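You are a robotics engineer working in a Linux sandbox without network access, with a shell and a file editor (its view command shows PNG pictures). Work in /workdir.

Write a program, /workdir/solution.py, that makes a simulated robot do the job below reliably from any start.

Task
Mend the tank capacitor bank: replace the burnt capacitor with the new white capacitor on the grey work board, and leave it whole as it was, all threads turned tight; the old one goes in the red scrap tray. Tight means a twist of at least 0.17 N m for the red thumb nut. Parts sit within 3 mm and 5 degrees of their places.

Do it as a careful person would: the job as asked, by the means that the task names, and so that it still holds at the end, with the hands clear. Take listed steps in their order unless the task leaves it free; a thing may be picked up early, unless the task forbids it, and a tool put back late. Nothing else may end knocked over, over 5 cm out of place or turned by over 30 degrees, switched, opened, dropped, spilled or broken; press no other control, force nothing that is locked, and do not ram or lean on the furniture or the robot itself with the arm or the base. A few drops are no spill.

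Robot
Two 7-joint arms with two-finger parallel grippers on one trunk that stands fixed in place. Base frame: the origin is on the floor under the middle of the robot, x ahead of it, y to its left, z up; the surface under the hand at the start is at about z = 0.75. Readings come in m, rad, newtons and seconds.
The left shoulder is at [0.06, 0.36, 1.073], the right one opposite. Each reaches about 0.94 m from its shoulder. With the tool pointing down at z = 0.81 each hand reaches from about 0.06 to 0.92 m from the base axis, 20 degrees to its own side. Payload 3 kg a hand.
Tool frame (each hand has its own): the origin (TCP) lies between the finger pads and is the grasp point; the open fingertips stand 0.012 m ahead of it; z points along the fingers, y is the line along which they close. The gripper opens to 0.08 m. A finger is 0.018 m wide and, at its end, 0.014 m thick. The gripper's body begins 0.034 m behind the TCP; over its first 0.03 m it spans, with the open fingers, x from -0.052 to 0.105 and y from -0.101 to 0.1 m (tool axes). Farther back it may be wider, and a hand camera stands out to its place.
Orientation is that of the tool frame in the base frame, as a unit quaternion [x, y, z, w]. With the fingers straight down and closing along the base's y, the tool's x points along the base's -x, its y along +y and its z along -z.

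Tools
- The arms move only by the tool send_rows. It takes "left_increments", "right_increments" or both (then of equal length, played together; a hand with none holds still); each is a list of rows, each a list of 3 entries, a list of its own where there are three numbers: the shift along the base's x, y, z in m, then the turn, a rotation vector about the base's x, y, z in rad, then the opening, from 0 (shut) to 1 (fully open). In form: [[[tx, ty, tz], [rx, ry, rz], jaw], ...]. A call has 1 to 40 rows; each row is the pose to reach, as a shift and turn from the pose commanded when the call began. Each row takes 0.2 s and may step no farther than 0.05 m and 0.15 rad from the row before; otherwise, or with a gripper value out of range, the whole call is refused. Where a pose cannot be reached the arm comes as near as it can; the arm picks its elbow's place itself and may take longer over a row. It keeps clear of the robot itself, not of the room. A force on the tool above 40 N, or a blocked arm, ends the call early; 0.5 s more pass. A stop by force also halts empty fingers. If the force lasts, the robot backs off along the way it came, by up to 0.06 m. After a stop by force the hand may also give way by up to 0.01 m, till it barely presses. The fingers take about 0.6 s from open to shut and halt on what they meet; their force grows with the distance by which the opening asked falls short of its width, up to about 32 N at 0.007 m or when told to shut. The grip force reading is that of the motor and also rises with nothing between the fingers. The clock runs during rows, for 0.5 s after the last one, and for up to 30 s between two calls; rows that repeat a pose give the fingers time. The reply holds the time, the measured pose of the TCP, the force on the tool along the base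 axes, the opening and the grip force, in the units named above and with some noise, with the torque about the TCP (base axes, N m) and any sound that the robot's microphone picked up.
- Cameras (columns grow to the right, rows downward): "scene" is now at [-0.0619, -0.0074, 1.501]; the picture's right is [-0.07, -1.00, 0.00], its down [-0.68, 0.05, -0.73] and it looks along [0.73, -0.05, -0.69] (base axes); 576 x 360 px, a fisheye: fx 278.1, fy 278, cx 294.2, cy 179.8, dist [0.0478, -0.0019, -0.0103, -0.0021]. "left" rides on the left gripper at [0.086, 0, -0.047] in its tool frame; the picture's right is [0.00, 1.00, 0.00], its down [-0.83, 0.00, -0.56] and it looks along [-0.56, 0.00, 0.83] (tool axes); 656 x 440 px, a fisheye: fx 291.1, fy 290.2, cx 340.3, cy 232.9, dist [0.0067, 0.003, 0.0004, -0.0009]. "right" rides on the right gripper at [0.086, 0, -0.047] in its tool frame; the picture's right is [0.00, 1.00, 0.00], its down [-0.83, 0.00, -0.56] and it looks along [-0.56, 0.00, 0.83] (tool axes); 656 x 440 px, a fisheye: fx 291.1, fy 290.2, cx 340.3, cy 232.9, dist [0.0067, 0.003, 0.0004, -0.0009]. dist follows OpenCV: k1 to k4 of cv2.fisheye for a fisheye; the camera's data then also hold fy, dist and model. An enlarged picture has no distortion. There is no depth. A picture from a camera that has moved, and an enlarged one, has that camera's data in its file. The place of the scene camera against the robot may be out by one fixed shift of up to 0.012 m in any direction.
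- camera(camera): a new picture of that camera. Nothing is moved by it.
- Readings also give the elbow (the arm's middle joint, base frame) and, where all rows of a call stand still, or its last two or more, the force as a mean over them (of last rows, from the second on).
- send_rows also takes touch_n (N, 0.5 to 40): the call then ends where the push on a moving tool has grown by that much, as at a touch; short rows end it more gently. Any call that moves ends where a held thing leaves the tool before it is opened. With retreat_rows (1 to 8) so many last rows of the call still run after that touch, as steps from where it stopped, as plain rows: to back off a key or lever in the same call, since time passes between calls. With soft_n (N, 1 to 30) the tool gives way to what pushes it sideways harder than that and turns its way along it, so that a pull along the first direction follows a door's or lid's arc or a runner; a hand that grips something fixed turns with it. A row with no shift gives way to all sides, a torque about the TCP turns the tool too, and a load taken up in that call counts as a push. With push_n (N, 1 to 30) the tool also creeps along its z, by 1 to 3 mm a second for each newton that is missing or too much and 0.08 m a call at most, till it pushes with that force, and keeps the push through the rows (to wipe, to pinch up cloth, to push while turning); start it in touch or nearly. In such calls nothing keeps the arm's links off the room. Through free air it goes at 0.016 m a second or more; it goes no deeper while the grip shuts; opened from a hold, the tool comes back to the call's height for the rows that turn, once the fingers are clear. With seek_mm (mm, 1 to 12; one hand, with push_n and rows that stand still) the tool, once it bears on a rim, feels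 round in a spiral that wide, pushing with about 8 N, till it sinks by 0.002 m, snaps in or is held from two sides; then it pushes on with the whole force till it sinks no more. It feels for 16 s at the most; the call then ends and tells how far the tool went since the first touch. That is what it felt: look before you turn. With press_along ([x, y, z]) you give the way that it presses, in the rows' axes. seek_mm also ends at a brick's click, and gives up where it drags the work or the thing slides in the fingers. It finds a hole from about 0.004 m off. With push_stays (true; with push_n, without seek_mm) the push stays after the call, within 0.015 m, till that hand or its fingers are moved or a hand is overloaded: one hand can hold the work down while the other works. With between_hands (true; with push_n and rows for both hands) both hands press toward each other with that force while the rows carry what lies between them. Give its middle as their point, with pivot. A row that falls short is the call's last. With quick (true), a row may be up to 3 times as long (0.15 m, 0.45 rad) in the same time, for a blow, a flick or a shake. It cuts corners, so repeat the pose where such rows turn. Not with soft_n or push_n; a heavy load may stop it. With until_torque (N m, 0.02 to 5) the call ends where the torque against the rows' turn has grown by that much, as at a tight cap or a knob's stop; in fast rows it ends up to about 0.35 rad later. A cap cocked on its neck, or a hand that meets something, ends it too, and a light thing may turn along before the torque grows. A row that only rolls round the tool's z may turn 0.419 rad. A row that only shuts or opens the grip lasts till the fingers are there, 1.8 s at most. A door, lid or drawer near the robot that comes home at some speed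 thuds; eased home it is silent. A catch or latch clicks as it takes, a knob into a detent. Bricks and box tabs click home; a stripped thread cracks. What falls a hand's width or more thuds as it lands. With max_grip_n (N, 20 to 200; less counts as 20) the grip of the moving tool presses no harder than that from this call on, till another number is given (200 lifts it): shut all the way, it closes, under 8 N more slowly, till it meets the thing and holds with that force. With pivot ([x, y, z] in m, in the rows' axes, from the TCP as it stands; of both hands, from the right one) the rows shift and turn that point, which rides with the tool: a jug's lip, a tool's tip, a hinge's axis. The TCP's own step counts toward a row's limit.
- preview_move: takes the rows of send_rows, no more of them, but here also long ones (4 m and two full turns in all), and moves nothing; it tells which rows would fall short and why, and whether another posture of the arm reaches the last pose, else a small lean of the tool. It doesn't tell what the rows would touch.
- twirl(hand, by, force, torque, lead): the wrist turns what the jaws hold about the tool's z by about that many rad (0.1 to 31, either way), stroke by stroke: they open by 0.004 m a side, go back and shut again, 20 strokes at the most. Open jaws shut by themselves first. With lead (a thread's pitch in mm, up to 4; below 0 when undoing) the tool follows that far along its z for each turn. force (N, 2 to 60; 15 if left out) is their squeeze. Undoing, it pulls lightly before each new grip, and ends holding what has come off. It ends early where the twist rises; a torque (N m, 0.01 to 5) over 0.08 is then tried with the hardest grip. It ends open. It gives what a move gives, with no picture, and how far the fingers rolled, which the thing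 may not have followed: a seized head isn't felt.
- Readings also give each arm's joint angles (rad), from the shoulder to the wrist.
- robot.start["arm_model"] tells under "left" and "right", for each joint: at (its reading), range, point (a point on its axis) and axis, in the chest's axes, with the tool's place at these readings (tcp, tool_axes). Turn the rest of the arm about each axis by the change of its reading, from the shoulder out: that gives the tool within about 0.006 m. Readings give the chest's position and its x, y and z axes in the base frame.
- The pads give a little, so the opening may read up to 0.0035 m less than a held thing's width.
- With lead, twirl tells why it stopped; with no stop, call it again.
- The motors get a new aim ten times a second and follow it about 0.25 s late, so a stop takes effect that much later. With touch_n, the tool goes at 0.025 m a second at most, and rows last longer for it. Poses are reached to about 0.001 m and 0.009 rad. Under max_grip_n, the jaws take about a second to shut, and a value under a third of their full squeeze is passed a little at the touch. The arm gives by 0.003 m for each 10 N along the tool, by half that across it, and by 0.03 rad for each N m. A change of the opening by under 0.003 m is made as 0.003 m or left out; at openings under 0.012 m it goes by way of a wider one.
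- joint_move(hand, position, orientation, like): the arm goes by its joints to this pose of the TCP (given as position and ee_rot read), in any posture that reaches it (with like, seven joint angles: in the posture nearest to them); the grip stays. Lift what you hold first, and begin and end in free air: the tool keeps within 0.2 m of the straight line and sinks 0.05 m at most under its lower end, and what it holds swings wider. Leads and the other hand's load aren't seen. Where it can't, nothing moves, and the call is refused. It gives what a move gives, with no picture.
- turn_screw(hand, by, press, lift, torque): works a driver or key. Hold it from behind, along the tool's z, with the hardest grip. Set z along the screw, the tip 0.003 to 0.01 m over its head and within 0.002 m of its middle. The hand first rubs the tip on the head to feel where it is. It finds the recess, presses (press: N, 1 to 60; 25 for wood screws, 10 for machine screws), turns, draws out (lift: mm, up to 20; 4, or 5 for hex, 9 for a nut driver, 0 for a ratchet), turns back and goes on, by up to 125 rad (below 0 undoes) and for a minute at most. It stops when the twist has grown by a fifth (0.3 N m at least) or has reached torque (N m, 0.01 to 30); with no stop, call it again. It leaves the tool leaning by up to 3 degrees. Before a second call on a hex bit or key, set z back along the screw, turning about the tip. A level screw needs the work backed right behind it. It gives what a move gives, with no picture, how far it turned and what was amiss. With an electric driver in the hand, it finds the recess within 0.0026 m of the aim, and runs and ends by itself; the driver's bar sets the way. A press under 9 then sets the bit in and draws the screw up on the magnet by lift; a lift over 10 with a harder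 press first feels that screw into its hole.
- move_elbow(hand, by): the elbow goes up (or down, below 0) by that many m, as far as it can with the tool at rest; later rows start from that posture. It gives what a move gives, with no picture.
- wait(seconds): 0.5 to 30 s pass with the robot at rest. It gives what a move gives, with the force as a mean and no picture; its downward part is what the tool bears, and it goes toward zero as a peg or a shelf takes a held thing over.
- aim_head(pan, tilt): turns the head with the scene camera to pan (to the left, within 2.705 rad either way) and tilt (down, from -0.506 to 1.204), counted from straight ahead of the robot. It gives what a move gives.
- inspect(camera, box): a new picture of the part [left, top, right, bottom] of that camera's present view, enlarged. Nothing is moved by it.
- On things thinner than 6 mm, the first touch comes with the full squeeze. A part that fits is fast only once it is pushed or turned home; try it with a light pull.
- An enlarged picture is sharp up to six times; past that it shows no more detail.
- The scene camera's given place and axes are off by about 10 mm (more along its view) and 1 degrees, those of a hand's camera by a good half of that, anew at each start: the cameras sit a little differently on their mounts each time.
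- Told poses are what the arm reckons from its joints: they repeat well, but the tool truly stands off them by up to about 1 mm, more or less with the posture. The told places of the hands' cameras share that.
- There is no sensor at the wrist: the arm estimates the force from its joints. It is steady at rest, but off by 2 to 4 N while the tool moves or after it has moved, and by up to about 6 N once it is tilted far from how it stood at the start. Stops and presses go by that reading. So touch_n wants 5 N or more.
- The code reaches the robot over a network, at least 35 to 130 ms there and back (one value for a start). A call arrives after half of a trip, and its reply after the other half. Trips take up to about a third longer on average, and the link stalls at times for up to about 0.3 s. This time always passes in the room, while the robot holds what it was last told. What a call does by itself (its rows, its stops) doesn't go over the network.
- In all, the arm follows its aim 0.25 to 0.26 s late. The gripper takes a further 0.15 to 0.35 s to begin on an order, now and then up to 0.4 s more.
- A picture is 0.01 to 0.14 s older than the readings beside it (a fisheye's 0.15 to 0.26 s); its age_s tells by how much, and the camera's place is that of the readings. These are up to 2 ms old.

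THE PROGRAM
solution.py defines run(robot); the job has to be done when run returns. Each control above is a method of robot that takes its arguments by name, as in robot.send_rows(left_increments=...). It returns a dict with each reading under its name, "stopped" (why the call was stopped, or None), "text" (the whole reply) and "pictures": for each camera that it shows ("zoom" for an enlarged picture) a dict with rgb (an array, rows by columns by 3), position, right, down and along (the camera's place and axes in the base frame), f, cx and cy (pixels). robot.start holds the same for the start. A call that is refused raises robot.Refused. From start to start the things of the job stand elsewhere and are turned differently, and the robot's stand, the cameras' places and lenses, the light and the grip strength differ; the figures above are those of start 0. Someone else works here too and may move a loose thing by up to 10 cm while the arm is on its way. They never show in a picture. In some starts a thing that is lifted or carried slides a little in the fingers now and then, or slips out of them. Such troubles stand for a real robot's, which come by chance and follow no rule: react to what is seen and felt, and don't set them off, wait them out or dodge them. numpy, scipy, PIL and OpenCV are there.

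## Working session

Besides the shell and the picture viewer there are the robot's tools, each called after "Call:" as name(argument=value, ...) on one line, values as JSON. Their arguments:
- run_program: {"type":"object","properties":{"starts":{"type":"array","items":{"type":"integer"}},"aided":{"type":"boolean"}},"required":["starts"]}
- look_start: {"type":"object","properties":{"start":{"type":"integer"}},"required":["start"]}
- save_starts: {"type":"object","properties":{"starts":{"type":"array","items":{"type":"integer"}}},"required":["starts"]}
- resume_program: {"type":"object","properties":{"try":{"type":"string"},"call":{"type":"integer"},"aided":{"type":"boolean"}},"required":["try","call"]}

Start 0 reads:
t: 0.0
left_position: [0.5906, 0.3048, 1.1134]
left_ee_rot: [0.0, 1.0, 0.0, 0.0]
left_wrist_force: [0.0, 0.0, 0.0]
left_wrist_torque: [0.0, 0.01, 0.0]
left_opening: 0.0802
left_finger_force: 0.0
left_joint angles: [0.065, -0.072, 0.038, 2.044, 0.003, 1.171, 0.101]
left_elbow: [0.1192, 0.3529, 1.3938]
right_position: [0.5118, -0.1609, 1.0886]
right_ee_rot: [-0.001, 1.0, 0.001, 0.0]
right_wrist_force: [-0.1, -0.1, 0.0]
right_wrist_torque: [0.01, 0.0, 0.0]
right_opening: 0.0802
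right_finger_force: 0.0
right_joint angles: [0.316, -0.175, 0.094, 2.222, 0.019, 1.094, 0.398]
right_elbow: [0.0819, -0.3441, 1.3979]
chest position: [-0.0, -0.0001, 1.073]
chest axes: [[1.0, 0.0, 0.0], [0.0, 1.0, 0.0], [0.0, 0.0, 1.0]]
head pan, tilt: [-0.073, 0.756]
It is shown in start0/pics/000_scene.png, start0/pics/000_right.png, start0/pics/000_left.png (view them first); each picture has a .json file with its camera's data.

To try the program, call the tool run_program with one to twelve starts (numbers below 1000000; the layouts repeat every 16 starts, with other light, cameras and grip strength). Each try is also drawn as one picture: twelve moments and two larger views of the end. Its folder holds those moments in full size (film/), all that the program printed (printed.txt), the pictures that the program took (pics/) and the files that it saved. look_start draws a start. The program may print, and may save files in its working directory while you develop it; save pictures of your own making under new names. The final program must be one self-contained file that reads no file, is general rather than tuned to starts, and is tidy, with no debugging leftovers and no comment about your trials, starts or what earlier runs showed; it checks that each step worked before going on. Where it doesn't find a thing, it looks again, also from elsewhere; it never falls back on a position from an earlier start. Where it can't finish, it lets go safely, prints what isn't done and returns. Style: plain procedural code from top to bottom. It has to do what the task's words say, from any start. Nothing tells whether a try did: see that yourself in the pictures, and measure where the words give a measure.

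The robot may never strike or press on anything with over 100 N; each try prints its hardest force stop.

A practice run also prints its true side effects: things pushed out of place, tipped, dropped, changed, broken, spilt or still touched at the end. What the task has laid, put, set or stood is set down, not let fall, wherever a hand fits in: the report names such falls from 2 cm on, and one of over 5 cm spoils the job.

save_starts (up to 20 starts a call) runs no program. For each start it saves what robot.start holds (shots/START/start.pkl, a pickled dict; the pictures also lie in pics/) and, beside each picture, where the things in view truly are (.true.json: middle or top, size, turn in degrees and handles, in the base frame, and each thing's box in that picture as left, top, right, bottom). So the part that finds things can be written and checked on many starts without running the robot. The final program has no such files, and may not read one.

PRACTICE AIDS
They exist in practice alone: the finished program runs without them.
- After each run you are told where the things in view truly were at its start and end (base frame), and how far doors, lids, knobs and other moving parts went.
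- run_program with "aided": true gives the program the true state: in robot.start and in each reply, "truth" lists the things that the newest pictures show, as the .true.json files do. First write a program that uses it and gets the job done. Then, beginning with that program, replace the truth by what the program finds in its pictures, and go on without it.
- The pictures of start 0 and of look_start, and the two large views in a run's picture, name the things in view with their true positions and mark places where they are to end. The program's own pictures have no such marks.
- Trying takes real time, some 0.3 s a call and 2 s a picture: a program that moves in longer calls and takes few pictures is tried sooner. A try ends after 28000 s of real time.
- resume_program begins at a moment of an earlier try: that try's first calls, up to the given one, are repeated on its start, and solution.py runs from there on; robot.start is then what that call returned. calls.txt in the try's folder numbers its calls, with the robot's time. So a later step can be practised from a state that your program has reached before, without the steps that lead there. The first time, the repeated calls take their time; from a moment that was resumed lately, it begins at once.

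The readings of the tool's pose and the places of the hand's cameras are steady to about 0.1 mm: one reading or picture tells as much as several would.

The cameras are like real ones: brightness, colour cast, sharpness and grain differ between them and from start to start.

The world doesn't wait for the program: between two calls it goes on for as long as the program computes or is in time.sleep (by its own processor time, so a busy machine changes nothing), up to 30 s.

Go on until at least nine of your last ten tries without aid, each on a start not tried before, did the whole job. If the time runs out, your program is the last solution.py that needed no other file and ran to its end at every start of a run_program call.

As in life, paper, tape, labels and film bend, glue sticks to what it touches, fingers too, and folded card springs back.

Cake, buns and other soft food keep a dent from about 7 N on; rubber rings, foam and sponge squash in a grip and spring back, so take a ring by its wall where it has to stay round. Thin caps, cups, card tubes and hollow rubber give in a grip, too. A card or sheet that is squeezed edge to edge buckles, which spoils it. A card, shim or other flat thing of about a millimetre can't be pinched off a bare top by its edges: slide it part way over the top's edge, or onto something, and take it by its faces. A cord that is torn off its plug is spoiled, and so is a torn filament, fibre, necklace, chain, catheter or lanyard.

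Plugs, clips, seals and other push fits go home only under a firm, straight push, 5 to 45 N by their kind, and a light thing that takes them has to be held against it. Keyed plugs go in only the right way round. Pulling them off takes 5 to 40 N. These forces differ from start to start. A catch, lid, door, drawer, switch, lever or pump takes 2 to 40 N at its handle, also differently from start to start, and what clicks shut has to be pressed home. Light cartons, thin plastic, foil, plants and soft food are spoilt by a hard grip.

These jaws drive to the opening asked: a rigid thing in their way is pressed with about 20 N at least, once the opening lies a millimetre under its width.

```bash
cd /workdir; ls -laR . | head -50; cat start0/pics/*.json; nproc; python3 --version
```

```text
.:
total 16
drwxr-xr-x  4 agent agent 4096 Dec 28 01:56 .
drwxr-xr-x 22 root  root  4096 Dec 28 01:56 ..
drwxr-xr-x  2 agent agent 4096 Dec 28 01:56 pics
drwxr-xr-x  3 agent agent 4096 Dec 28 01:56 start0

./pics:
total 8
drwxr-xr-x 2 agent agent 4096 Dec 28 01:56 .
drwxr-xr-x 4 agent agent 4096 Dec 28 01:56 ..

./start0:
total 12
drwxr-xr-x 3 agent agent 4096 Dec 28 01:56 .
drwxr-xr-x 4 agent agent 4096 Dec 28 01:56 ..
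drwxr-xr-x 2 agent agent 4096 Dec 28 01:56 pics

./start0/pics:
total 1136
drwxr-xr-x 2 agent agent   4096 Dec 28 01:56 .
drwxr-xr-x 3 agent agent   4096 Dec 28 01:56 ..
-rw-r--r-- 1 agent agent    271 Jan  1  1970 000_left.json
-rw-r--r-- 1 agent agent 460323 Jan  1  1970 000_left.png
-rw-r--r-- 1 agent agent    273 Jan  1  1970 000_right.json
-rw-r--r-- 1 agent agent 410302 Jan  1  1970 000_right.png
-rw-r--r-- 1 agent agent    276 Jan  1  1970 000_scene.json
-rw-r--r-- 1 agent agent 264519 Jan  1  1970 000_scene.png
{"position": [0.5039, 0.3048, 1.1607], "right": [-0.0008, 1.0, -0.0018], "down": [0.8267, 0.0016, 0.5625], "along": [0.5625, -0.001, -0.8268], "f": 291.1, "cx": 340.3, "cy": 232.9, "fy": 290.2, "dist": [0.0067, 0.003, 0.0004, -0.0009], "model": "fisheye", "age_s": 0.229}{"position": [0.4261, -0.1607, 1.1353], "right": [-0.0011, 1.0, -0.0009], "down": [0.8269, 0.0014, 0.5624], "along": [0.5624, -0.0002, -0.8269], "f": 291.1, "cx": 340.3, "cy": 232.9, "fy": 290.2, "dist": [0.0067, 0.003, 0.0004, -0.0009], "model": "fisheye", "age_s": 0.184}{"position": [-0.0619, -0.0074, 1.501], "right": [-0.0729, -0.9973, 0.0], "down": [-0.6836, 0.05, -0.7282], "along": [0.7262, -0.0531, -0.6854], "f": 278.1, "cx": 294.2, "cy": 179.8, "fy": 278.0, "dist": [0.0478, -0.0019, -0.0103, -0.0021], "model": "fisheye", "age_s": 0.169}2
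Python 3.13.15
```

View /workdir/start0/pics/000_scene.png

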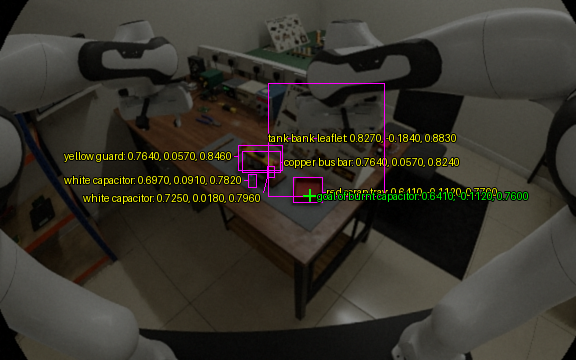

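View /workdir/start0/pics/000_right.png

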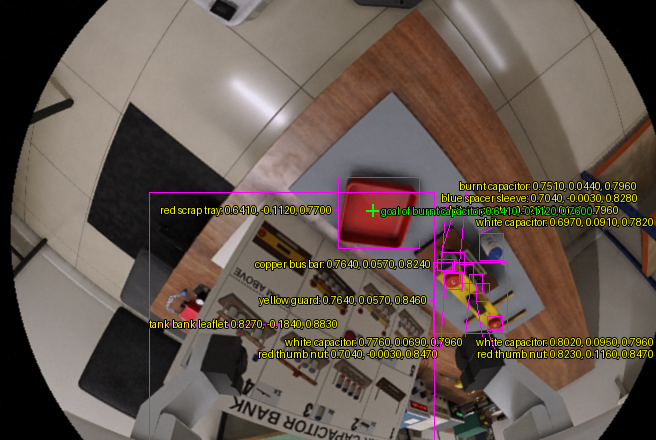

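View /workdir/start0/pics/000_left.png

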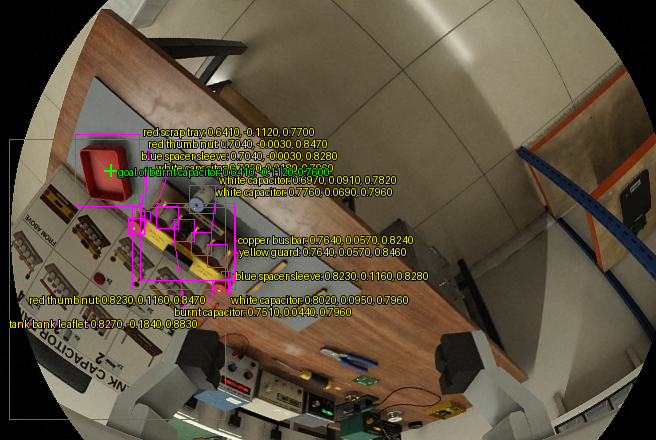

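Call:
save_starts(starts=[0,1,2,3,4,5,6,7,8,9,10,11,12,13,14,15])

```text
shots/0: start.pkl, pics/000_scene.true.json, pics/000_right.true.json, pics/000_left.true.json
shots/1: start.pkl, pics/000_scene.true.json, pics/000_right.true.json, pics/000_left.true.json
shots/2: start.pkl, pics/000_scene.true.json, pics/000_right.true.json, pics/000_left.true.json
shots/3: start.pkl, pics/000_scene.true.json, pics/000_right.true.json, pics/000_left.true.json
shots/4: start.pkl, pics/000_scene.true.json, pics/000_right.true.json, pics/000_left.true.json
shots/5: start.pkl, pics/000_scene.true.json, pics/000_right.true.json, pics/000_left.true.json
shots/6: start.pkl, pics/000_scene.true.json, pics/000_right.true.json, pics/000_left.true.json
shots/7: start.pkl, pics/000_scene.true.json, pics/000_right.true.json, pics/000_left.true.json
shots/8: start.pkl, pics/000_scene.true.json, pics/000_right.true.json, pics/000_left.true.json
shots/9: start.pkl, pics/000_scene.true.json, pics/000_right.true.json, pics/000_left.true.json
shots/10: start.pkl, pics/000_scene.true.json, pics/000_right.true.json, pics/000_left.true.json
shots/11: start.pkl, pics/000_scene.true.json, pics/000_right.true.json, pics/000_left.true.json
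shots/12: start.pkl, pics/000_scene.true.json, pics/000_right.true.json, pics/000_left.true.json
shots/13: start.pkl, pics/000_scene.true.json, pics/000_right.true.json, pics/000_left.true.json
shots/14: start.pkl, pics/000_scene.true.json, pics/000_right.true.json, pics/000_left.true.json
shots/15: start.pkl, pics/000_scene.true.json, pics/000_right.true.json, pics/000_left.true.json
```

```bash
cd /workdir; ls shots/0 shots/0/pics; cat shots/0/pics/000_left.true.json; echo; python3 -c "
import pickle
s=pickle.load(open('shots/0/start.pkl','rb'))
for k,v in s.items():
    if k!='pictures': print(k,':',v)
for k,v in s['pictures'].items():
    print(k,{a:(b if a!='rgb' else b.shape) for a,b in v.items()})
"
```

```text
shots/0:
pics
start.pkl

shots/0/pics:
000_left.json
000_left.png
000_left.true.json
000_right.json
000_right.png
000_right.true.json
000_scene.json
000_scene.png
000_scene.true.json
{"time_s": 0.0, "things": [{"name": "white capacitor", "centre": [0.802, 0.095, 0.796], "size": [0.026, 0.026, 0.053], "yaw": -135.0, "tilt": 0, "foot_top_z": [0.77, 0.823], "box": [207, 244, 227, 267]}, {"name": "white capacitor", "centre": [0.776, 0.069, 0.796], "size": [0.026, 0.026, 0.053], "yaw": -135.0, "tilt": 0, "foot_top_z": [0.77, 0.823], "box": [191, 232, 211, 255]}, {"name": "white capacitor", "centre": [0.697, 0.091, 0.782], "size": [0.026, 0.026, 0.053], "yaw": -169.0, "tilt": 0, "foot_top_z": [0.756, 0.809], "box": [189, 185, 215, 213]}, {"name": "white capacitor", "centre": [0.725, 0.018, 0.796], "size": [0.026, 0.026, 0.053], "yaw": -135.0, "tilt": 0, "foot_top_z": [0.77, 0.823], "box": [156, 206, 178, 228]}, {"name": "copper bus bar", "centre": [0.764, 0.057, 0.824], "size": [0.19, 0.02, 0.017], "yaw": -135.0, "tilt": 0, "foot_top_z": [0.816, 0.833], "box":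 [140, 203, 234, 280]}, {"name": "blue spacer sleeve", "centre": [0.823, 0.116, 0.828], "size": [0.018, 0.018, 0.018], "yaw": -135.0, "tilt": 0, "foot_top_z": [0.819, 0.837], "box": [221, 271, 231, 279]}, {"name": "blue spacer sleeve", "centre": [0.704, -0.003, 0.828], "size": [0.018, 0.018, 0.018], "yaw": -135.0, "tilt": 0, "foot_top_z": [0.819, 0.837], "box": [141, 211, 150, 220]}, {"name": "yellow guard", "centre": [0.764, 0.057, 0.846], "size": [0.196, 0.034, 0.019], "yaw": -135.0, "tilt": 0, "foot_top_z": [0.836, 0.856], "box": [132, 207, 235, 289]}, {"name": "red thumb nut", "centre": [0.823, 0.116, 0.847], "size": [0.025, 0.025, 0.013], "yaw": -135.0, "tilt": 0, "foot_top_z": [0.841, 0.854], "box": [212, 280, 228, 295]}, {"name": "red thumb nut", "centre": [0.704, -0.003, 0.847], "size": [0.025, 0.025, 0.013], "yaw": -135.0, "tilt": 0, "foot_top_z": [0.84, 0.853], "box": [128, 218, 144, 234]}, {"name": "burnt capacitor", "centre": [0.751, 0.044, 0.796], "size": [0.026, 0.026, 0.053], "yaw": -135.0, "tilt": 0, "foot_top_z": [0.77, 0.823], "box": [174, 219, 194, 241]}, {"name": "red scrap tray", "top": [0.641, -0.112, 0.76], "size": [0.094, 0.094], "yaw": -99.0}, {"name": "red scrap tray", "centre": [0.641, -0.112, 0.77], "size": [0.1, 0.1, 0.028], "yaw": -99.0, "tilt": 0, "foot_top_z": [0.756, 0.784], "box": [75, 134, 139, 206]}, {"name": "tank bank leaflet", "centre": [0.827, -0.184, 0.883], "size": [0.42, 0.193, 0.265], "yaw": -135.0, "tilt": 0, "foot_top_z": [0.75, 1.015], "box": [9, 139, 225, 419]}]}
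stopped : None
text : t: 0.0
left_position: [0.5906, 0.3048, 1.1134]
left_ee_rot: [0.0, 1.0, 0.0, 0.0]
left_wrist_force: [0.0, 0.0, 0.0]
left_wrist_torque: [0.0, 0.01, 0.0]
left_opening: 0.0802
left_finger_force: 0.0
left_joint angles: [0.065, -0.072, 0.038, 2.044, 0.003, 1.171, 0.101]
left_elbow: [0.1192, 0.3529, 1.3938]
right_position: [0.5118, -0.1609, 1.0886]
right_ee_rot: [-0.001, 1.0, 0.001, 0.0]
right_wrist_force: [-0.1, -0.1, 0.0]
right_wrist_torque: [0.01, 0.0, 0.0]
right_opening: 0.0802
right_finger_force: 0.0
right_joint angles: [0.316, -0.175, 0.094, 2.222, 0.019, 1.094, 0.398]
right_elbow: [0.0819, -0.3441, 1.3979]
chest position: [-0.0, -0.0001, 1.073]
chest axes: [[1.0, 0.0, 0.0], [0.0, 1.0, 0.0], [0.0, 0.0, 1.0]]
head pan, tilt: [-0.073, 0.756]
t : 0.0
left_position : [0.5906, 0.3048, 1.1134]
left_ee_rot : [0.0, 1.0, 0.0, 0.0]
left_wrist_force : [0.0, 0.0, 0.0]
left_wrist_torque : [0.0, 0.01, 0.0]
left_opening : 0.0802
left_finger_force : 0.0
left_joint angles : [0.065, -0.072, 0.038, 2.044, 0.003, 1.171, 0.101]
left_elbow : [0.1192, 0.3529, 1.3938]
right_position : [0.5118, -0.1609, 1.0886]
right_ee_rot : [-0.001, 1.0, 0.001, 0.0]
right_wrist_force : [-0.1, -0.1, 0.0]
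right_wrist_torque : [0.01, 0.0, 0.0]
right_opening : 0.0802
right_finger_force : 0.0
right_joint angles : [0.316, -0.175, 0.094, 2.222, 0.019, 1.094, 0.398]
right_elbow : [0.0819, -0.3441, 1.3979]
chest position : [-0.0, -0.0001, 1.073]
chest axes : [[1.0, 0.0, 0.0], [0.0, 1.0, 0.0], [0.0, 0.0, 1.0]]
head pan, tilt : [-0.073, 0.756]
arm_model : {'left': {'at': [0.06458, -0.07208, 0.03805, 2.04291, 0.00279, 1.17077, 0.10193], 'range': [[-2.86234, 2.86234], [-1.72788, 1.72788], [-2.86234, 2.86234], [0.10472, 3.03687], [-2.86234, 2.86234], [-0.57596, 3.12414], [-3.64774, 2.07694]], 'point': [[0.06, 0.36, 0.0], [0.06, 0.36, 0.0], [0.0373, 0.3615, 0.3152], [0.1192, 0.353, 0.3211], [0.503, 0.3137, 0.2475], [0.503, 0.3137, 0.2475], [0.5905, 0.3048, 0.1405]], 'axis': [[0.0, 0.0, -1.0], [0.0646, 0.9979, 0.0], [0.0718, -0.0046, -0.9974], [0.1024, 0.9947, 0.0027], [-0.9163, 0.0933, 0.3896], [0.1014, 0.9949, 0.0002], [0.0, -0.0002, 1.0]], 'slides': [False, False, False, False, False, False, False], 'tcp': [0.5905, 0.3048, 0.0405], 'tool_axes': [[-1.0, -0.0003, 0.0], [-0.0003, 1.0, 0.0002], [0.0, 0.0002, -1.0]]}, 'right': {'at': [0.31503, -0.17436, 0.09495, 2.22111, 0.01955, 1.09397, 0.39863], 'range': [[-2.86234, 2.86234], [-1.72788, 1.72788], [-2.86234, 2.86234], [0.10472, 3.03687], [-2.86234, 2.86234], [-0.57596, 3.12414], [-3.64774, 2.07694]], 'point': [[0.06, -0.36, 0.0], [0.06, -0.36, 0.0], [0.0079, -0.377, 0.3112], [0.0823, -0.3445, 0.3255], [0.4309, -0.1955, 0.2226], [0.4309, -0.1955, 0.2226], [0.5119, -0.1611, 0.1156]], 'axis': [[0.0, 0.0, 1.0], [-0.3099, 0.9508, 0.0], [-0.165, -0.0538, 0.9848], [-0.3972, 0.9176, -0.0165], [0.8184, 0.3461, -0.4588], [-0.389, 0.9212, 0.0009], [-0.0002, 0.0009, -1.0]], 'slides': [False, False, False, False, False, False, False], 'tcp': [0.5119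, -0.161, 0.0156], 'tool_axes': [[-1.0, -0.0009, 0.0002], [-0.0009, 1.0, 0.0009], [-0.0002, 0.0009, -1.0]]}}
scene {'position': array([-0.0619, -0.0074,  1.501 ]), 'right': array([-0.0729, -0.9973,  0.    ]), 'down': array([-0.6836,  0.05  , -0.7282]), 'along': array([ 0.7262, -0.0531, -0.6854]), 'f': 278.1, 'cx': 294.2, 'cy': 179.8, 'fy': 278.0, 'dist': array([ 0.0478, -0.0019, -0.0103, -0.0021]), 'model': 'fisheye', 'age_s': 0.169, 'rgb': (360, 576, 3)}
right {'position': array([ 0.4261, -0.1607,  1.1353]), 'right': array([-1.1e-03,  1.0e+00, -9.0e-04]), 'down': array([0.8269, 0.0014, 0.5624]), 'along': array([ 5.624e-01, -2.000e-04, -8.269e-01]), 'f': 291.1, 'cx': 340.3, 'cy': 232.9, 'fy': 290.2, 'dist': array([ 0.0067,  0.003 ,  0.0004, -0.0009]), 'model': 'fisheye', 'age_s': 0.184, 'rgb': (440, 656, 3)}
left {'position': array([0.5039, 0.3048, 1.1607]), 'right': array([-8.0e-04,  1.0e+00, -1.8e-03]), 'down': array([0.8267, 0.0016, 0.5625]), 'along': array([ 0.5625, -0.001 , -0.8268]), 'f': 291.1, 'cx': 340.3, 'cy': 232.9, 'fy': 290.2, 'dist': array([ 0.0067,  0.003 ,  0.0004, -0.0009]), 'model': 'fisheye', 'age_s': 0.229, 'rgb': (440, 656, 3)}
```

```bash
cd /workdir; cat > summ.py <<'E'
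import json,pickle,numpy as np
for s in range(16):
    T={}
    for c in ('scene','left','right'):
        for t in json.load(open(f'shots/{s}/pics/000_{c}.true.json'))['things']:
            if 'centre' in t: T[(t['name'],tuple(t['centre']))]=t
    st=pickle.load(open(f'shots/{s}/start.pkl','rb'))
    print('==',s,st['left_position'],st['right_position'],st['head pan, tilt'],st['chest position'])
    for k in sorted(T):
        t=T[k]; print('   ',t['name'],t['centre'],t['size'],t['yaw'],t['foot_top_z'])
E
python3 summ.py; python3 -c "
from PIL import Image
ims=[Image.open(f'shots/{s}/pics/000_scene.png') for s in range(16)]
W=Image.new('RGB',(576*3,360*3))
for i in range(9): W.paste(ims[i],(576*(i%3),360*(i//3)))
W.save('m1.png')
W=Image.new('RGB',(576*3,360*3))
for i in range(7): W.paste(ims[9+i],(576*(i%3),360*(i//3)))
W.save('m2.png')
"
```

```text
== 0 [0.5906, 0.3048, 1.1134] [0.5118, -0.1609, 1.0886] [-0.073, 0.756] [-0.0, -0.0001, 1.073]
    blue spacer sleeve [0.704, -0.003, 0.828] [0.018, 0.018, 0.018] -135.0 [0.819, 0.837]
    blue spacer sleeve [0.823, 0.116, 0.828] [0.018, 0.018, 0.018] -135.0 [0.819, 0.837]
    burnt capacitor [0.751, 0.044, 0.796] [0.026, 0.026, 0.053] -135.0 [0.77, 0.823]
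    copper bus bar [0.764, 0.057, 0.824] [0.19, 0.02, 0.017] -135.0 [0.816, 0.833]
    red scrap tray [0.641, -0.112, 0.77] [0.1, 0.1, 0.028] -99.0 [0.756, 0.784]
    red thumb nut [0.704, -0.003, 0.847] [0.025, 0.025, 0.013] -135.0 [0.84, 0.853]
    red thumb nut [0.823, 0.116, 0.847] [0.025, 0.025, 0.013] -135.0 [0.841, 0.854]
    tank bank leaflet [0.827, -0.184, 0.883] [0.42, 0.193, 0.265] -135.0 [0.75, 1.015]
    white capacitor [0.697, 0.091, 0.782] [0.026, 0.026, 0.053] -169.0 [0.756, 0.809]
    white capacitor [0.725, 0.018, 0.796] [0.026, 0.026, 0.053] -135.0 [0.77, 0.823]
    white capacitor [0.776, 0.069, 0.796] [0.026, 0.026, 0.053] -135.0 [0.77, 0.823]
    white capacitor [0.802, 0.095, 0.796] [0.026, 0.026, 0.053] -135.0 [0.77, 0.823]
    yellow guard [0.764, 0.057, 0.846] [0.196, 0.034, 0.019] -135.0 [0.836, 0.856]
== 1 [0.6043, 0.3484, 1.0229] [0.5026, -0.1792, 1.0515] [0.344, 0.48] [-0.0001, -0.0001, 1.0729]
    blue spacer sleeve [0.704, -0.003, 0.828] [0.018, 0.018, 0.018] -135.0 [0.819, 0.837]
    blue spacer sleeve [0.823, 0.116, 0.828] [0.018, 0.018, 0.018] -135.0 [0.819, 0.837]
    burnt capacitor [0.751, 0.044, 0.796] [0.026, 0.026, 0.053] -135.0 [0.77, 0.823]
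    capacitor bank base [0.764, 0.057, 0.806] [0.196, 0.08, 0.099] -135.0 [0.756, 0.855]
    copper bus bar [0.764, 0.057, 0.824] [0.19, 0.02, 0.017] -135.0 [0.816, 0.833]
    grey work board [0.764, 0.057, 0.758] [0.64, 0.2, 0.016] -135.0 [0.75, 0.766]
    red scrap tray [0.559, -0.099, 0.77] [0.1, 0.1, 0.028] -135.0 [0.756, 0.784]
    red thumb nut [0.704, -0.003, 0.847] [0.025, 0.025, 0.013] -135.0 [0.84, 0.853]
    red thumb nut [0.823, 0.116, 0.847] [0.025, 0.025, 0.013] -135.0 [0.841, 0.854]
    tank bank leaflet [0.83, -0.187, 0.883] [0.42, 0.193, 0.265] -136.0 [0.75, 1.015]
    white capacitor [0.725, 0.018, 0.796] [0.026, 0.026, 0.053] -135.0 [0.77, 0.823]
    white capacitor [0.776, 0.069, 0.796] [0.026, 0.026, 0.053] -135.0 [0.77, 0.823]
    white capacitor [0.802, 0.095, 0.796] [0.026, 0.026, 0.053] -135.0 [0.77, 0.823]
    white capacitor [0.83, 0.013, 0.782] [0.026, 0.026, 0.053] -85.0 [0.756, 0.809]
    yellow guard [0.764, 0.057, 0.846] [0.196, 0.034, 0.019] -135.0 [0.836, 0.856]
== 2 [0.5566, 0.2664, 1.1131] [0.5422, -0.2592, 1.1089] [-0.094, 0.819] [0.0, 0.0002, 1.073]
    blue spacer sleeve [0.704, -0.003, 0.828] [0.018, 0.018, 0.018] -135.0 [0.819, 0.837]
    burnt capacitor [0.751, 0.044, 0.796] [0.026, 0.026, 0.053] -135.0 [0.77, 0.823]
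    copper bus bar [0.764, 0.057, 0.824] [0.19, 0.02, 0.017] -135.0 [0.816, 0.833]
    red scrap tray [0.559, -0.099, 0.77] [0.1, 0.1, 0.028] -135.0 [0.756, 0.784]
    red thumb nut [0.704, -0.003, 0.847] [0.025, 0.025, 0.013] -135.0 [0.84, 0.853]
    red thumb nut [0.823, 0.116, 0.847] [0.025, 0.025, 0.013] -135.0 [0.841, 0.854]
    tank bank leaflet [0.827, -0.183, 0.883] [0.42, 0.193, 0.265] -135.0 [0.75, 1.015]
    white capacitor [0.667, -0.073, 0.782] [0.026, 0.026, 0.053] 123.0 [0.756, 0.809]
    white capacitor [0.725, 0.019, 0.796] [0.026, 0.026, 0.053] -135.0 [0.77, 0.823]
    white capacitor [0.776, 0.069, 0.796] [0.026, 0.026, 0.053] -135.0 [0.77, 0.823]
    white capacitor [0.802, 0.095, 0.796] [0.026, 0.026, 0.053] -135.0 [0.77, 0.823]
    yellow guard [0.764, 0.057, 0.846] [0.196, 0.034, 0.019] -135.0 [0.836, 0.856]
== 3 [0.4986, 0.1808, 1.0597] [0.5772, -0.1656, 1.0727] [0.136, 0.733] [-0.0002, -0.0002, 1.073]
    blue spacer sleeve [0.704, -0.003, 0.828] [0.018, 0.018, 0.018] -135.0 [0.819, 0.837]
    burnt capacitor [0.751, 0.044, 0.796] [0.026, 0.026, 0.053] -135.0 [0.77, 0.823]
    capacitor bank base [0.764, 0.057, 0.806] [0.196, 0.08, 0.099] -135.0 [0.756, 0.855]
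    copper bus bar [0.764, 0.057, 0.824] [0.19, 0.02, 0.017] -135.0 [0.816, 0.833]
    grey work board [0.764, 0.057, 0.758] [0.64, 0.2, 0.016] -135.0 [0.75, 0.766]
    red scrap tray [0.559, -0.099, 0.77] [0.1, 0.1, 0.028] -135.0 [0.756, 0.784]
    red thumb nut [0.704, -0.003, 0.847] [0.025, 0.025, 0.013] -135.0 [0.84, 0.853]
    red thumb nut [0.823, 0.116, 0.847] [0.025, 0.025, 0.013] -135.0 [0.841, 0.854]
    tank bank leaflet [0.827, -0.183, 0.883] [0.42, 0.193, 0.265] -135.0 [0.75, 1.015]
    white capacitor [0.645, -0.123, 0.782] [0.026, 0.026, 0.053] 136.0 [0.756, 0.809]
    white capacitor [0.725, 0.019, 0.796] [0.026, 0.026, 0.053] -135.0 [0.77, 0.823]
    white capacitor [0.776, 0.069, 0.796] [0.026, 0.026, 0.053] -135.0 [0.77, 0.823]
    white capacitor [0.802, 0.095, 0.796] [0.026, 0.026, 0.053] -135.0 [0.77, 0.823]
    yellow guard [0.764, 0.057, 0.846] [0.196, 0.034, 0.019] -135.0 [0.836, 0.856]
== 4 [0.4827, 0.232, 1.0239] [0.5727, -0.2377, 1.0214] [-0.349, 0.85] [-0.0002, -0.0, 1.0731]
    blue spacer sleeve [0.704, -0.003, 0.828] [0.018, 0.018, 0.018] -135.0 [0.819, 0.837]
    blue spacer sleeve [0.823, 0.116, 0.828] [0.018, 0.018, 0.018] -135.0 [0.819, 0.837]
    burnt capacitor [0.751, 0.044, 0.796] [0.026, 0.026, 0.053] -135.0 [0.77, 0.823]
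    capacitor bank base [0.764, 0.057, 0.806] [0.196, 0.08, 0.099] -135.0 [0.756, 0.855]
    copper bus bar [0.764, 0.057, 0.824] [0.19, 0.02, 0.017] -135.0 [0.816, 0.833]
    gate transformer board [0.838, -0.444, 0.764] [0.042, 0.041, 0.028] 40.0 [0.75, 0.778]
    red scrap tray [0.61, -0.146, 0.77] [0.1, 0.1, 0.028] 115.0 [0.756, 0.784]
    red thumb nut [0.704, -0.003, 0.847] [0.025, 0.025, 0.013] -135.0 [0.84, 0.853]
    red thumb nut [0.823, 0.116, 0.847] [0.025, 0.025, 0.013] -135.0 [0.841, 0.854]
    tank bank leaflet [0.827, -0.183, 0.883] [0.42, 0.193, 0.265] -135.0 [0.75, 1.015]
    white capacitor [0.725, 0.019, 0.796] [0.026, 0.026, 0.053] -135.0 [0.77, 0.823]
    white capacitor [0.75, 0.164, 0.782] [0.026, 0.026, 0.053] -9.0 [0.756, 0.809]
    white capacitor [0.776, 0.069, 0.796] [0.026, 0.026, 0.053] -135.0 [0.77, 0.823]
    white capacitor [0.802, 0.095, 0.796] [0.026, 0.026, 0.053] -135.0 [0.77, 0.823]
    yellow guard [0.764, 0.057, 0.846] [0.196, 0.034, 0.019] -135.0 [0.836, 0.856]
== 5 [0.5699, 0.2073, 1.0892] [0.4769, -0.2356, 1.0326] [-0.106, 0.846] [0.0001, 0.0, 1.0733]
    blue spacer sleeve [0.704, -0.003, 0.828] [0.018, 0.018, 0.018] -135.0 [0.819, 0.837]
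    burnt capacitor [0.751, 0.044, 0.796] [0.026, 0.026, 0.053] -135.0 [0.77, 0.823]
    capacitor bank base [0.764, 0.057, 0.806] [0.196, 0.08, 0.099] -135.0 [0.756, 0.855]
    copper bus bar [0.764, 0.057, 0.824] [0.19, 0.02, 0.017] -135.0 [0.816, 0.833]
    grey work board [0.764, 0.057, 0.758] [0.64, 0.2, 0.016] -135.0 [0.75, 0.766]
    red scrap tray [0.595, -0.047, 0.77] [0.1, 0.1, 0.028] -110.0 [0.756, 0.784]
    red thumb nut [0.704, -0.003, 0.847] [0.025, 0.025, 0.013] -135.0 [0.84, 0.853]
    red thumb nut [0.823, 0.116, 0.847] [0.025, 0.025, 0.013] -135.0 [0.841, 0.854]
    tank bank leaflet [0.82, -0.196, 0.883] [0.42, 0.193, 0.265] -136.0 [0.75, 1.015]
    white capacitor [0.642, -0.158, 0.782] [0.026, 0.026, 0.053] -144.0 [0.756, 0.809]
    white capacitor [0.725, 0.019, 0.796] [0.026, 0.026, 0.053] -135.0 [0.77, 0.823]
    white capacitor [0.776, 0.069, 0.796] [0.026, 0.026, 0.053] -135.0 [0.77, 0.823]
    white capacitor [0.802, 0.095, 0.796] [0.026, 0.026, 0.053] -135.0 [0.77, 0.823]
    yellow guard [0.764, 0.057, 0.846] [0.196, 0.034, 0.019] -135.0 [0.836, 0.856]
== 6 [0.4744, 0.2698, 1.0698] [0.5632, -0.156, 1.0896] [0.49, 0.799] [-0.0001, 0.0001, 1.0731]
    blue spacer sleeve [0.704, -0.003, 0.828] [0.018, 0.018, 0.018] -135.0 [0.819, 0.837]
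    blue spacer sleeve [0.823, 0.116, 0.828] [0.018, 0.018, 0.018] -135.0 [0.819, 0.837]
    burnt capacitor [0.751, 0.044, 0.796] [0.026, 0.026, 0.053] -135.0 [0.77, 0.823]
    capacitor bank base [0.764, 0.057, 0.806] [0.196, 0.08, 0.099] -135.0 [0.756, 0.855]
    copper bus bar [0.764, 0.057, 0.824] [0.19, 0.02, 0.017] -135.0 [0.816, 0.833]
    red scrap tray [0.559, -0.099, 0.77] [0.1, 0.1, 0.028] -135.0 [0.756, 0.784]
    red thumb nut [0.704, -0.003, 0.847] [0.025, 0.025, 0.013] -135.0 [0.84, 0.853]
    red thumb nut [0.823, 0.116, 0.847] [0.025, 0.025, 0.013] -135.0 [0.841, 0.854]
    tank bank leaflet [0.841, -0.166, 0.883] [0.42, 0.193, 0.265] -135.0 [0.75, 1.015]
    white capacitor [0.6, -0.025, 0.782] [0.026, 0.026, 0.053] -9.0 [0.756, 0.809]
    white capacitor [0.725, 0.018, 0.796] [0.026, 0.026, 0.053] -135.0 [0.77, 0.823]
    white capacitor [0.776, 0.069, 0.796] [0.026, 0.026, 0.053] -135.0 [0.77, 0.823]
    white capacitor [0.802, 0.095, 0.796] [0.026, 0.026, 0.053] -135.0 [0.77, 0.823]
    yellow guard [0.764, 0.057, 0.846] [0.196, 0.034, 0.019] -135.0 [0.836, 0.856]
== 7 [0.6215, 0.3076, 1.0462] [0.5673, -0.2255, 1.0751] [0.382, 1.126] [-0.0001, 0.0, 1.0729]
    blue spacer sleeve [0.704, -0.003, 0.828] [0.018, 0.018, 0.018] -135.0 [0.819, 0.837]
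    blue spacer sleeve [0.823, 0.116, 0.828] [0.018, 0.018, 0.018] -135.0 [0.819, 0.837]
    burnt capacitor [0.751, 0.044, 0.796] [0.026, 0.026, 0.053] -135.0 [0.77, 0.823]
    capacitor bank base [0.764, 0.057, 0.806] [0.196, 0.08, 0.099] -135.0 [0.756, 0.855]
    copper bus bar [0.764, 0.057, 0.824] [0.19, 0.02, 0.017] -135.0 [0.816, 0.833]
    grey work board [0.764, 0.057, 0.758] [0.64, 0.2, 0.016] -135.0 [0.75, 0.766]
    red scrap tray [0.559, -0.099, 0.77] [0.1, 0.1, 0.028] -135.0 [0.756, 0.784]
    red thumb nut [0.704, -0.003, 0.847] [0.025, 0.025, 0.013] -135.0 [0.84, 0.853]
    red thumb nut [0.823, 0.116, 0.847] [0.025, 0.025, 0.013] -135.0 [0.841, 0.854]
    tank bank leaflet [0.816, -0.204, 0.883] [0.42, 0.193, 0.265] -135.0 [0.75, 1.015]
    white capacitor [0.641, -0.027, 0.782] [0.026, 0.026, 0.053] 0.0 [0.756, 0.809]
    white capacitor [0.725, 0.019, 0.796] [0.026, 0.026, 0.053] -135.0 [0.77, 0.823]
    white capacitor [0.776, 0.069, 0.796] [0.026, 0.026, 0.053] -135.0 [0.77, 0.823]
    white capacitor [0.802, 0.095, 0.796] [0.026, 0.026, 0.053] -135.0 [0.77, 0.823]
    yellow guard [0.764, 0.057, 0.846] [0.196, 0.034, 0.019] -135.0 [0.836, 0.856]
== 8 [0.571, 0.2641, 1.0995] [0.5125, -0.1773, 1.0457] [-0.117, 0.894] [-0.0001, -0.0002, 1.0732]
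    blue spacer sleeve [0.704, -0.003, 0.828] [0.018, 0.018, 0.018] -135.0 [0.819, 0.837]
    burnt capacitor [0.751, 0.044, 0.796] [0.026, 0.026, 0.053] -135.0 [0.77, 0.823]
    capacitor bank base [0.764, 0.057, 0.806] [0.196, 0.08, 0.099] -135.0 [0.756, 0.855]
    copper bus bar [0.764, 0.057, 0.824] [0.19, 0.02, 0.017] -135.0 [0.816, 0.833]
    grey work board [0.764, 0.057, 0.758] [0.64, 0.2, 0.016] -135.0 [0.75, 0.766]
    red scrap tray [0.559, -0.099, 0.77] [0.1, 0.1, 0.028] -135.0 [0.756, 0.784]
    red thumb nut [0.704, -0.003, 0.847] [0.025, 0.025, 0.013] -135.0 [0.84, 0.853]
    red thumb nut [0.823, 0.116, 0.847] [0.025, 0.025, 0.013] -135.0 [0.841, 0.854]
    tank bank leaflet [0.827, -0.184, 0.883] [0.42, 0.193, 0.265] -135.0 [0.75, 1.015]
    white capacitor [0.654, -0.026, 0.782] [0.026, 0.026, 0.053] 121.0 [0.756, 0.809]
    white capacitor [0.725, 0.018, 0.796] [0.026, 0.026, 0.053] -135.0 [0.77, 0.823]
    white capacitor [0.776, 0.069, 0.796] [0.026, 0.026, 0.053] -135.0 [0.77, 0.823]
    white capacitor [0.802, 0.095, 0.796] [0.026, 0.026, 0.053] -135.0 [0.77, 0.823]
    yellow guard [0.764, 0.057, 0.846] [0.196, 0.034, 0.019] -135.0 [0.836, 0.856]
== 9 [0.5117, 0.2925, 1.0865] [0.5294, -0.2183, 1.0822] [-0.206, 0.901] [-0.0, -0.0001, 1.0728]
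    blue spacer sleeve [0.704, -0.003, 0.828] [0.018, 0.018, 0.018] -135.0 [0.819, 0.837]
    blue spacer sleeve [0.823, 0.116, 0.828] [0.018, 0.018, 0.018] -135.0 [0.819, 0.837]
    burnt capacitor [0.751, 0.044, 0.796] [0.026, 0.026, 0.053] -135.0 [0.77, 0.823]
    copper bus bar [0.764, 0.057, 0.824] [0.19, 0.02, 0.017] -135.0 [0.816, 0.833]
    red scrap tray [0.559, -0.099, 0.77] [0.1, 0.1, 0.028] -135.0 [0.756, 0.784]
    red thumb nut [0.704, -0.003, 0.847] [0.025, 0.025, 0.013] -135.0 [0.84, 0.853]
    red thumb nut [0.823, 0.116, 0.847] [0.025, 0.025, 0.013] -135.0 [0.841, 0.854]
    tank bank leaflet [0.827, -0.184, 0.883] [0.42, 0.193, 0.265] -135.0 [0.75, 1.015]
    white capacitor [0.643, -0.027, 0.782] [0.026, 0.026, 0.053] 134.0 [0.756, 0.809]
    white capacitor [0.725, 0.018, 0.796] [0.026, 0.026, 0.053] -135.0 [0.77, 0.823]
    white capacitor [0.776, 0.069, 0.796] [0.026, 0.026, 0.053] -135.0 [0.77, 0.823]
    white capacitor [0.802, 0.095, 0.796] [0.026, 0.026, 0.053] -135.0 [0.77, 0.823]
    yellow guard [0.764, 0.057, 0.846] [0.196, 0.034, 0.019] -135.0 [0.836, 0.856]
== 10 [0.4768, 0.2702, 1.0265] [0.5844, -0.2263, 1.0454] [0.412, 0.449] [0.0001, 0.0001, 1.073]
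    blue spacer sleeve [0.704, -0.003, 0.828] [0.018, 0.018, 0.018] -135.0 [0.819, 0.837]
    blue spacer sleeve [0.823, 0.116, 0.828] [0.018, 0.018, 0.018] -135.0 [0.819, 0.837]
    burnt capacitor [0.751, 0.044, 0.796] [0.026, 0.026, 0.053] -135.0 [0.77, 0.823]
    capacitor bank base [0.764, 0.057, 0.806] [0.196, 0.08, 0.099] -135.0 [0.756, 0.855]
    copper bus bar [0.764, 0.057, 0.824] [0.19, 0.02, 0.017] -135.0 [0.816, 0.833]
    gate transformer board [0.838, -0.444, 0.764] [0.042, 0.041, 0.028] 40.0 [0.75, 0.778]
    red scrap tray [0.559, -0.099, 0.77] [0.1, 0.1, 0.028] -135.0 [0.756, 0.784]
    red thumb nut [0.704, -0.003, 0.847] [0.025, 0.025, 0.013] -135.0 [0.84, 0.853]
    red thumb nut [0.823, 0.116, 0.847] [0.025, 0.025, 0.013] -135.0 [0.841, 0.854]
    tank bank leaflet [0.821, -0.193, 0.883] [0.42, 0.193, 0.265] -136.0 [0.75, 1.015]
    white capacitor [0.725, 0.019, 0.796] [0.026, 0.026, 0.053] -135.0 [0.77, 0.823]
    white capacitor [0.752, 0.147, 0.782] [0.026, 0.026, 0.053] 106.0 [0.756, 0.809]
    white capacitor [0.776, 0.069, 0.796] [0.026, 0.026, 0.053] -135.0 [0.77, 0.823]
    white capacitor [0.802, 0.095, 0.796] [0.026, 0.026, 0.053] -135.0 [0.77, 0.823]
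    yellow guard [0.764, 0.057, 0.846] [0.196, 0.034, 0.019] -135.0 [0.836, 0.856]
== 11 [0.6245, 0.2866, 1.1123] [0.5412, -0.2461, 1.0156] [0.124, 0.897] [0.0002, 0.0, 1.073]
    blue spacer sleeve [0.704, -0.003, 0.828] [0.018, 0.018, 0.018] -135.0 [0.819, 0.837]
    burnt capacitor [0.751, 0.044, 0.796] [0.026, 0.026, 0.053] -135.0 [0.77, 0.823]
    capacitor bank base [0.764, 0.057, 0.806] [0.196, 0.08, 0.099] -135.0 [0.756, 0.855]
    copper bus bar [0.764, 0.057, 0.824] [0.19, 0.02, 0.017] -135.0 [0.816, 0.833]
    gate transformer board [0.838, -0.444, 0.764] [0.042, 0.041, 0.028] 40.0 [0.75, 0.778]
    grey work board [0.764, 0.057, 0.758] [0.64, 0.2, 0.016] -135.0 [0.75, 0.766]
    red scrap tray [0.559, -0.099, 0.77] [0.1, 0.1, 0.028] -135.0 [0.756, 0.784]
    red thumb nut [0.704, -0.003, 0.847] [0.025, 0.025, 0.013] -135.0 [0.84, 0.853]
    red thumb nut [0.823, 0.116, 0.847] [0.025, 0.025, 0.013] -135.0 [0.841, 0.854]
    tank bank leaflet [0.817, -0.196, 0.883] [0.42, 0.193, 0.265] -137.0 [0.75, 1.015]
    white capacitor [0.709, 0.117, 0.782] [0.026, 0.026, 0.053] -99.0 [0.756, 0.809]
    white capacitor [0.725, 0.019, 0.796] [0.026, 0.026, 0.053] -135.0 [0.77, 0.823]
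    white capacitor [0.776, 0.069, 0.796] [0.026, 0.026, 0.053] -135.0 [0.77, 0.823]
    white capacitor [0.802, 0.095, 0.796] [0.026, 0.026, 0.053] -135.0 [0.77, 0.823]
    yellow guard [0.764, 0.057, 0.846] [0.196, 0.034, 0.019] -135.0 [0.836, 0.856]
== 12 [0.5977, 0.2594, 1.0708] [0.562, -0.1631, 1.0506] [0.017, 0.829] [0.0001, 0.0001, 1.0729]
    blue spacer sleeve [0.704, -0.003, 0.828] [0.018, 0.018, 0.018] -135.0 [0.819, 0.837]
    blue spacer sleeve [0.823, 0.116, 0.828] [0.018, 0.018, 0.018] -135.0 [0.819, 0.837]
    burnt capacitor [0.751, 0.044, 0.796] [0.026, 0.026, 0.053] -135.0 [0.77, 0.823]
    capacitor bank base [0.764, 0.057, 0.806] [0.196, 0.08, 0.099] -135.0 [0.756, 0.855]
    copper bus bar [0.764, 0.057, 0.824] [0.19, 0.02, 0.017] -135.0 [0.816, 0.833]
    grey work board [0.764, 0.057, 0.758] [0.64, 0.2, 0.016] -135.0 [0.75, 0.766]
    red scrap tray [0.595, -0.057, 0.77] [0.1, 0.1, 0.028] -18.0 [0.756, 0.784]
    red thumb nut [0.704, -0.003, 0.847] [0.025, 0.025, 0.013] -135.0 [0.84, 0.853]
    red thumb nut [0.823, 0.116, 0.847] [0.025, 0.025, 0.013] -135.0 [0.841, 0.854]
    tank bank leaflet [0.827, -0.183, 0.883] [0.42, 0.193, 0.265] -135.0 [0.75, 1.015]
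    white capacitor [0.664, 0.057, 0.782] [0.026, 0.026, 0.053] 66.0 [0.756, 0.809]
    white capacitor [0.725, 0.019, 0.796] [0.026, 0.026, 0.053] -135.0 [0.77, 0.823]
    white capacitor [0.776, 0.069, 0.796] [0.026, 0.026, 0.053] -135.0 [0.77, 0.823]
    white capacitor [0.802, 0.095, 0.796] [0.026, 0.026, 0.053] -135.0 [0.77, 0.823]
    yellow guard [0.764, 0.057, 0.846] [0.196, 0.034, 0.019] -135.0 [0.836, 0.856]
== 13 [0.5852, 0.3252, 1.0501] [0.5541, -0.1561, 1.0616] [0.143, 0.684] [-0.0, 0.0, 1.0729]
    blue spacer sleeve [0.704, -0.003, 0.828] [0.018, 0.018, 0.018] -135.0 [0.819, 0.837]
    blue spacer sleeve [0.823, 0.116, 0.828] [0.018, 0.018, 0.018] -135.0 [0.819, 0.837]
    burnt capacitor [0.751, 0.044, 0.796] [0.026, 0.026, 0.053] -135.0 [0.77, 0.823]
    capacitor bank base [0.764, 0.057, 0.806] [0.196, 0.08, 0.099] -135.0 [0.756, 0.855]
    copper bus bar [0.764, 0.057, 0.824] [0.19, 0.02, 0.017] -135.0 [0.816, 0.833]
    grey work board [0.764, 0.057, 0.758] [0.64, 0.2, 0.016] -135.0 [0.75, 0.766]
    red scrap tray [0.559, -0.099, 0.77] [0.1, 0.1, 0.028] -135.0 [0.756, 0.784]
    red thumb nut [0.704, -0.003, 0.847] [0.025, 0.025, 0.013] -135.0 [0.84, 0.853]
    red thumb nut [0.823, 0.116, 0.847] [0.025, 0.025, 0.013] -135.0 [0.841, 0.854]
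    tank bank leaflet [0.827, -0.184, 0.883] [0.42, 0.193, 0.265] -135.0 [0.75, 1.015]
    white capacitor [0.615, 0.004, 0.782] [0.026, 0.026, 0.053] -35.0 [0.756, 0.809]
    white capacitor [0.725, 0.018, 0.796] [0.026, 0.026, 0.053] -135.0 [0.77, 0.823]
    white capacitor [0.776, 0.069, 0.796] [0.026, 0.026, 0.053] -135.0 [0.77, 0.823]
    white capacitor [0.802, 0.095, 0.796] [0.026, 0.026, 0.053] -135.0 [0.77, 0.823]
    yellow guard [0.764, 0.057, 0.846] [0.196, 0.034, 0.019] -135.0 [0.836, 0.856]
== 14 [0.464, 0.2345, 1.046] [0.6156, -0.2974, 1.0716] [0.417, 0.812] [0.0002, 0.0001, 1.073]
    blue spacer sleeve [0.704, -0.003, 0.828] [0.018, 0.018, 0.018] -135.0 [0.819, 0.837]
    blue spacer sleeve [0.823, 0.116, 0.828] [0.018, 0.018, 0.018] -135.0 [0.819, 0.837]
    burnt capacitor [0.751, 0.044, 0.796] [0.026, 0.026, 0.053] -135.0 [0.77, 0.823]
    capacitor bank base [0.764, 0.057, 0.806] [0.196, 0.08, 0.099] -135.0 [0.756, 0.855]
    copper bus bar [0.764, 0.057, 0.824] [0.19, 0.02, 0.017] -135.0 [0.816, 0.833]
    gate transformer board [0.838, -0.444, 0.764] [0.042, 0.041, 0.028] 40.0 [0.75, 0.778]
    red scrap tray [0.622, -0.136, 0.77] [0.1, 0.1, 0.028] -46.0 [0.756, 0.784]
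    red thumb nut [0.704, -0.003, 0.847] [0.025, 0.025, 0.013] -135.0 [0.84, 0.853]
    red thumb nut [0.823, 0.116, 0.847] [0.025, 0.025, 0.013] -135.0 [0.841, 0.854]
    tank bank leaflet [0.827, -0.183, 0.883] [0.42, 0.193, 0.265] -135.0 [0.75, 1.015]
    white capacitor [0.725, 0.019, 0.796] [0.026, 0.026, 0.053] -135.0 [0.77, 0.823]
    white capacitor [0.744, -0.086, 0.782] [0.026, 0.026, 0.053] -149.0 [0.756, 0.809]
    white capacitor [0.776, 0.069, 0.796] [0.026, 0.026, 0.053] -135.0 [0.77, 0.823]
    white capacitor [0.802, 0.095, 0.796] [0.026, 0.026, 0.053] -135.0 [0.77, 0.823]
    yellow guard [0.764, 0.057, 0.846] [0.196, 0.034, 0.019] -135.0 [0.836, 0.856]
== 15 [0.5166, 0.2125, 1.0268] [0.6047, -0.2892, 1.0503] [0.073, 0.927] [-0.0, -0.0, 1.0729]
    blue spacer sleeve [0.704, -0.003, 0.828] [0.018, 0.018, 0.018] -135.0 [0.819, 0.837]
    blue spacer sleeve [0.823, 0.116, 0.828] [0.018, 0.018, 0.018] -135.0 [0.819, 0.837]
    burnt capacitor [0.751, 0.044, 0.796] [0.026, 0.026, 0.053] -135.0 [0.77, 0.823]
    capacitor bank base [0.764, 0.057, 0.806] [0.196, 0.08, 0.099] -135.0 [0.756, 0.855]
    copper bus bar [0.764, 0.057, 0.824] [0.19, 0.02, 0.017] -135.0 [0.816, 0.833]
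    grey work board [0.764, 0.057, 0.758] [0.64, 0.2, 0.016] -135.0 [0.75, 0.766]
    red scrap tray [0.559, -0.099, 0.77] [0.1, 0.1, 0.028] -135.0 [0.756, 0.784]
    red thumb nut [0.704, -0.003, 0.847] [0.025, 0.025, 0.013] -135.0 [0.84, 0.853]
    red thumb nut [0.823, 0.116, 0.847] [0.025, 0.025, 0.013] -135.0 [0.841, 0.854]
    tank bank leaflet [0.827, -0.183, 0.883] [0.42, 0.193, 0.265] -135.0 [0.75, 1.015]
    white capacitor [0.689, -0.124, 0.782] [0.026, 0.026, 0.053] 26.0 [0.756, 0.809]
    white capacitor [0.725, 0.019, 0.796] [0.026, 0.026, 0.053] -135.0 [0.77, 0.823]
    white capacitor [0.776, 0.069, 0.796] [0.026, 0.026, 0.053] -135.0 [0.77, 0.823]
    white capacitor [0.802, 0.095, 0.796] [0.026, 0.026, 0.053] -135.0 [0.77, 0.823]
    yellow guard [0.764, 0.057, 0.846] [0.196, 0.034, 0.019] -135.0 [0.836, 0.856]
```

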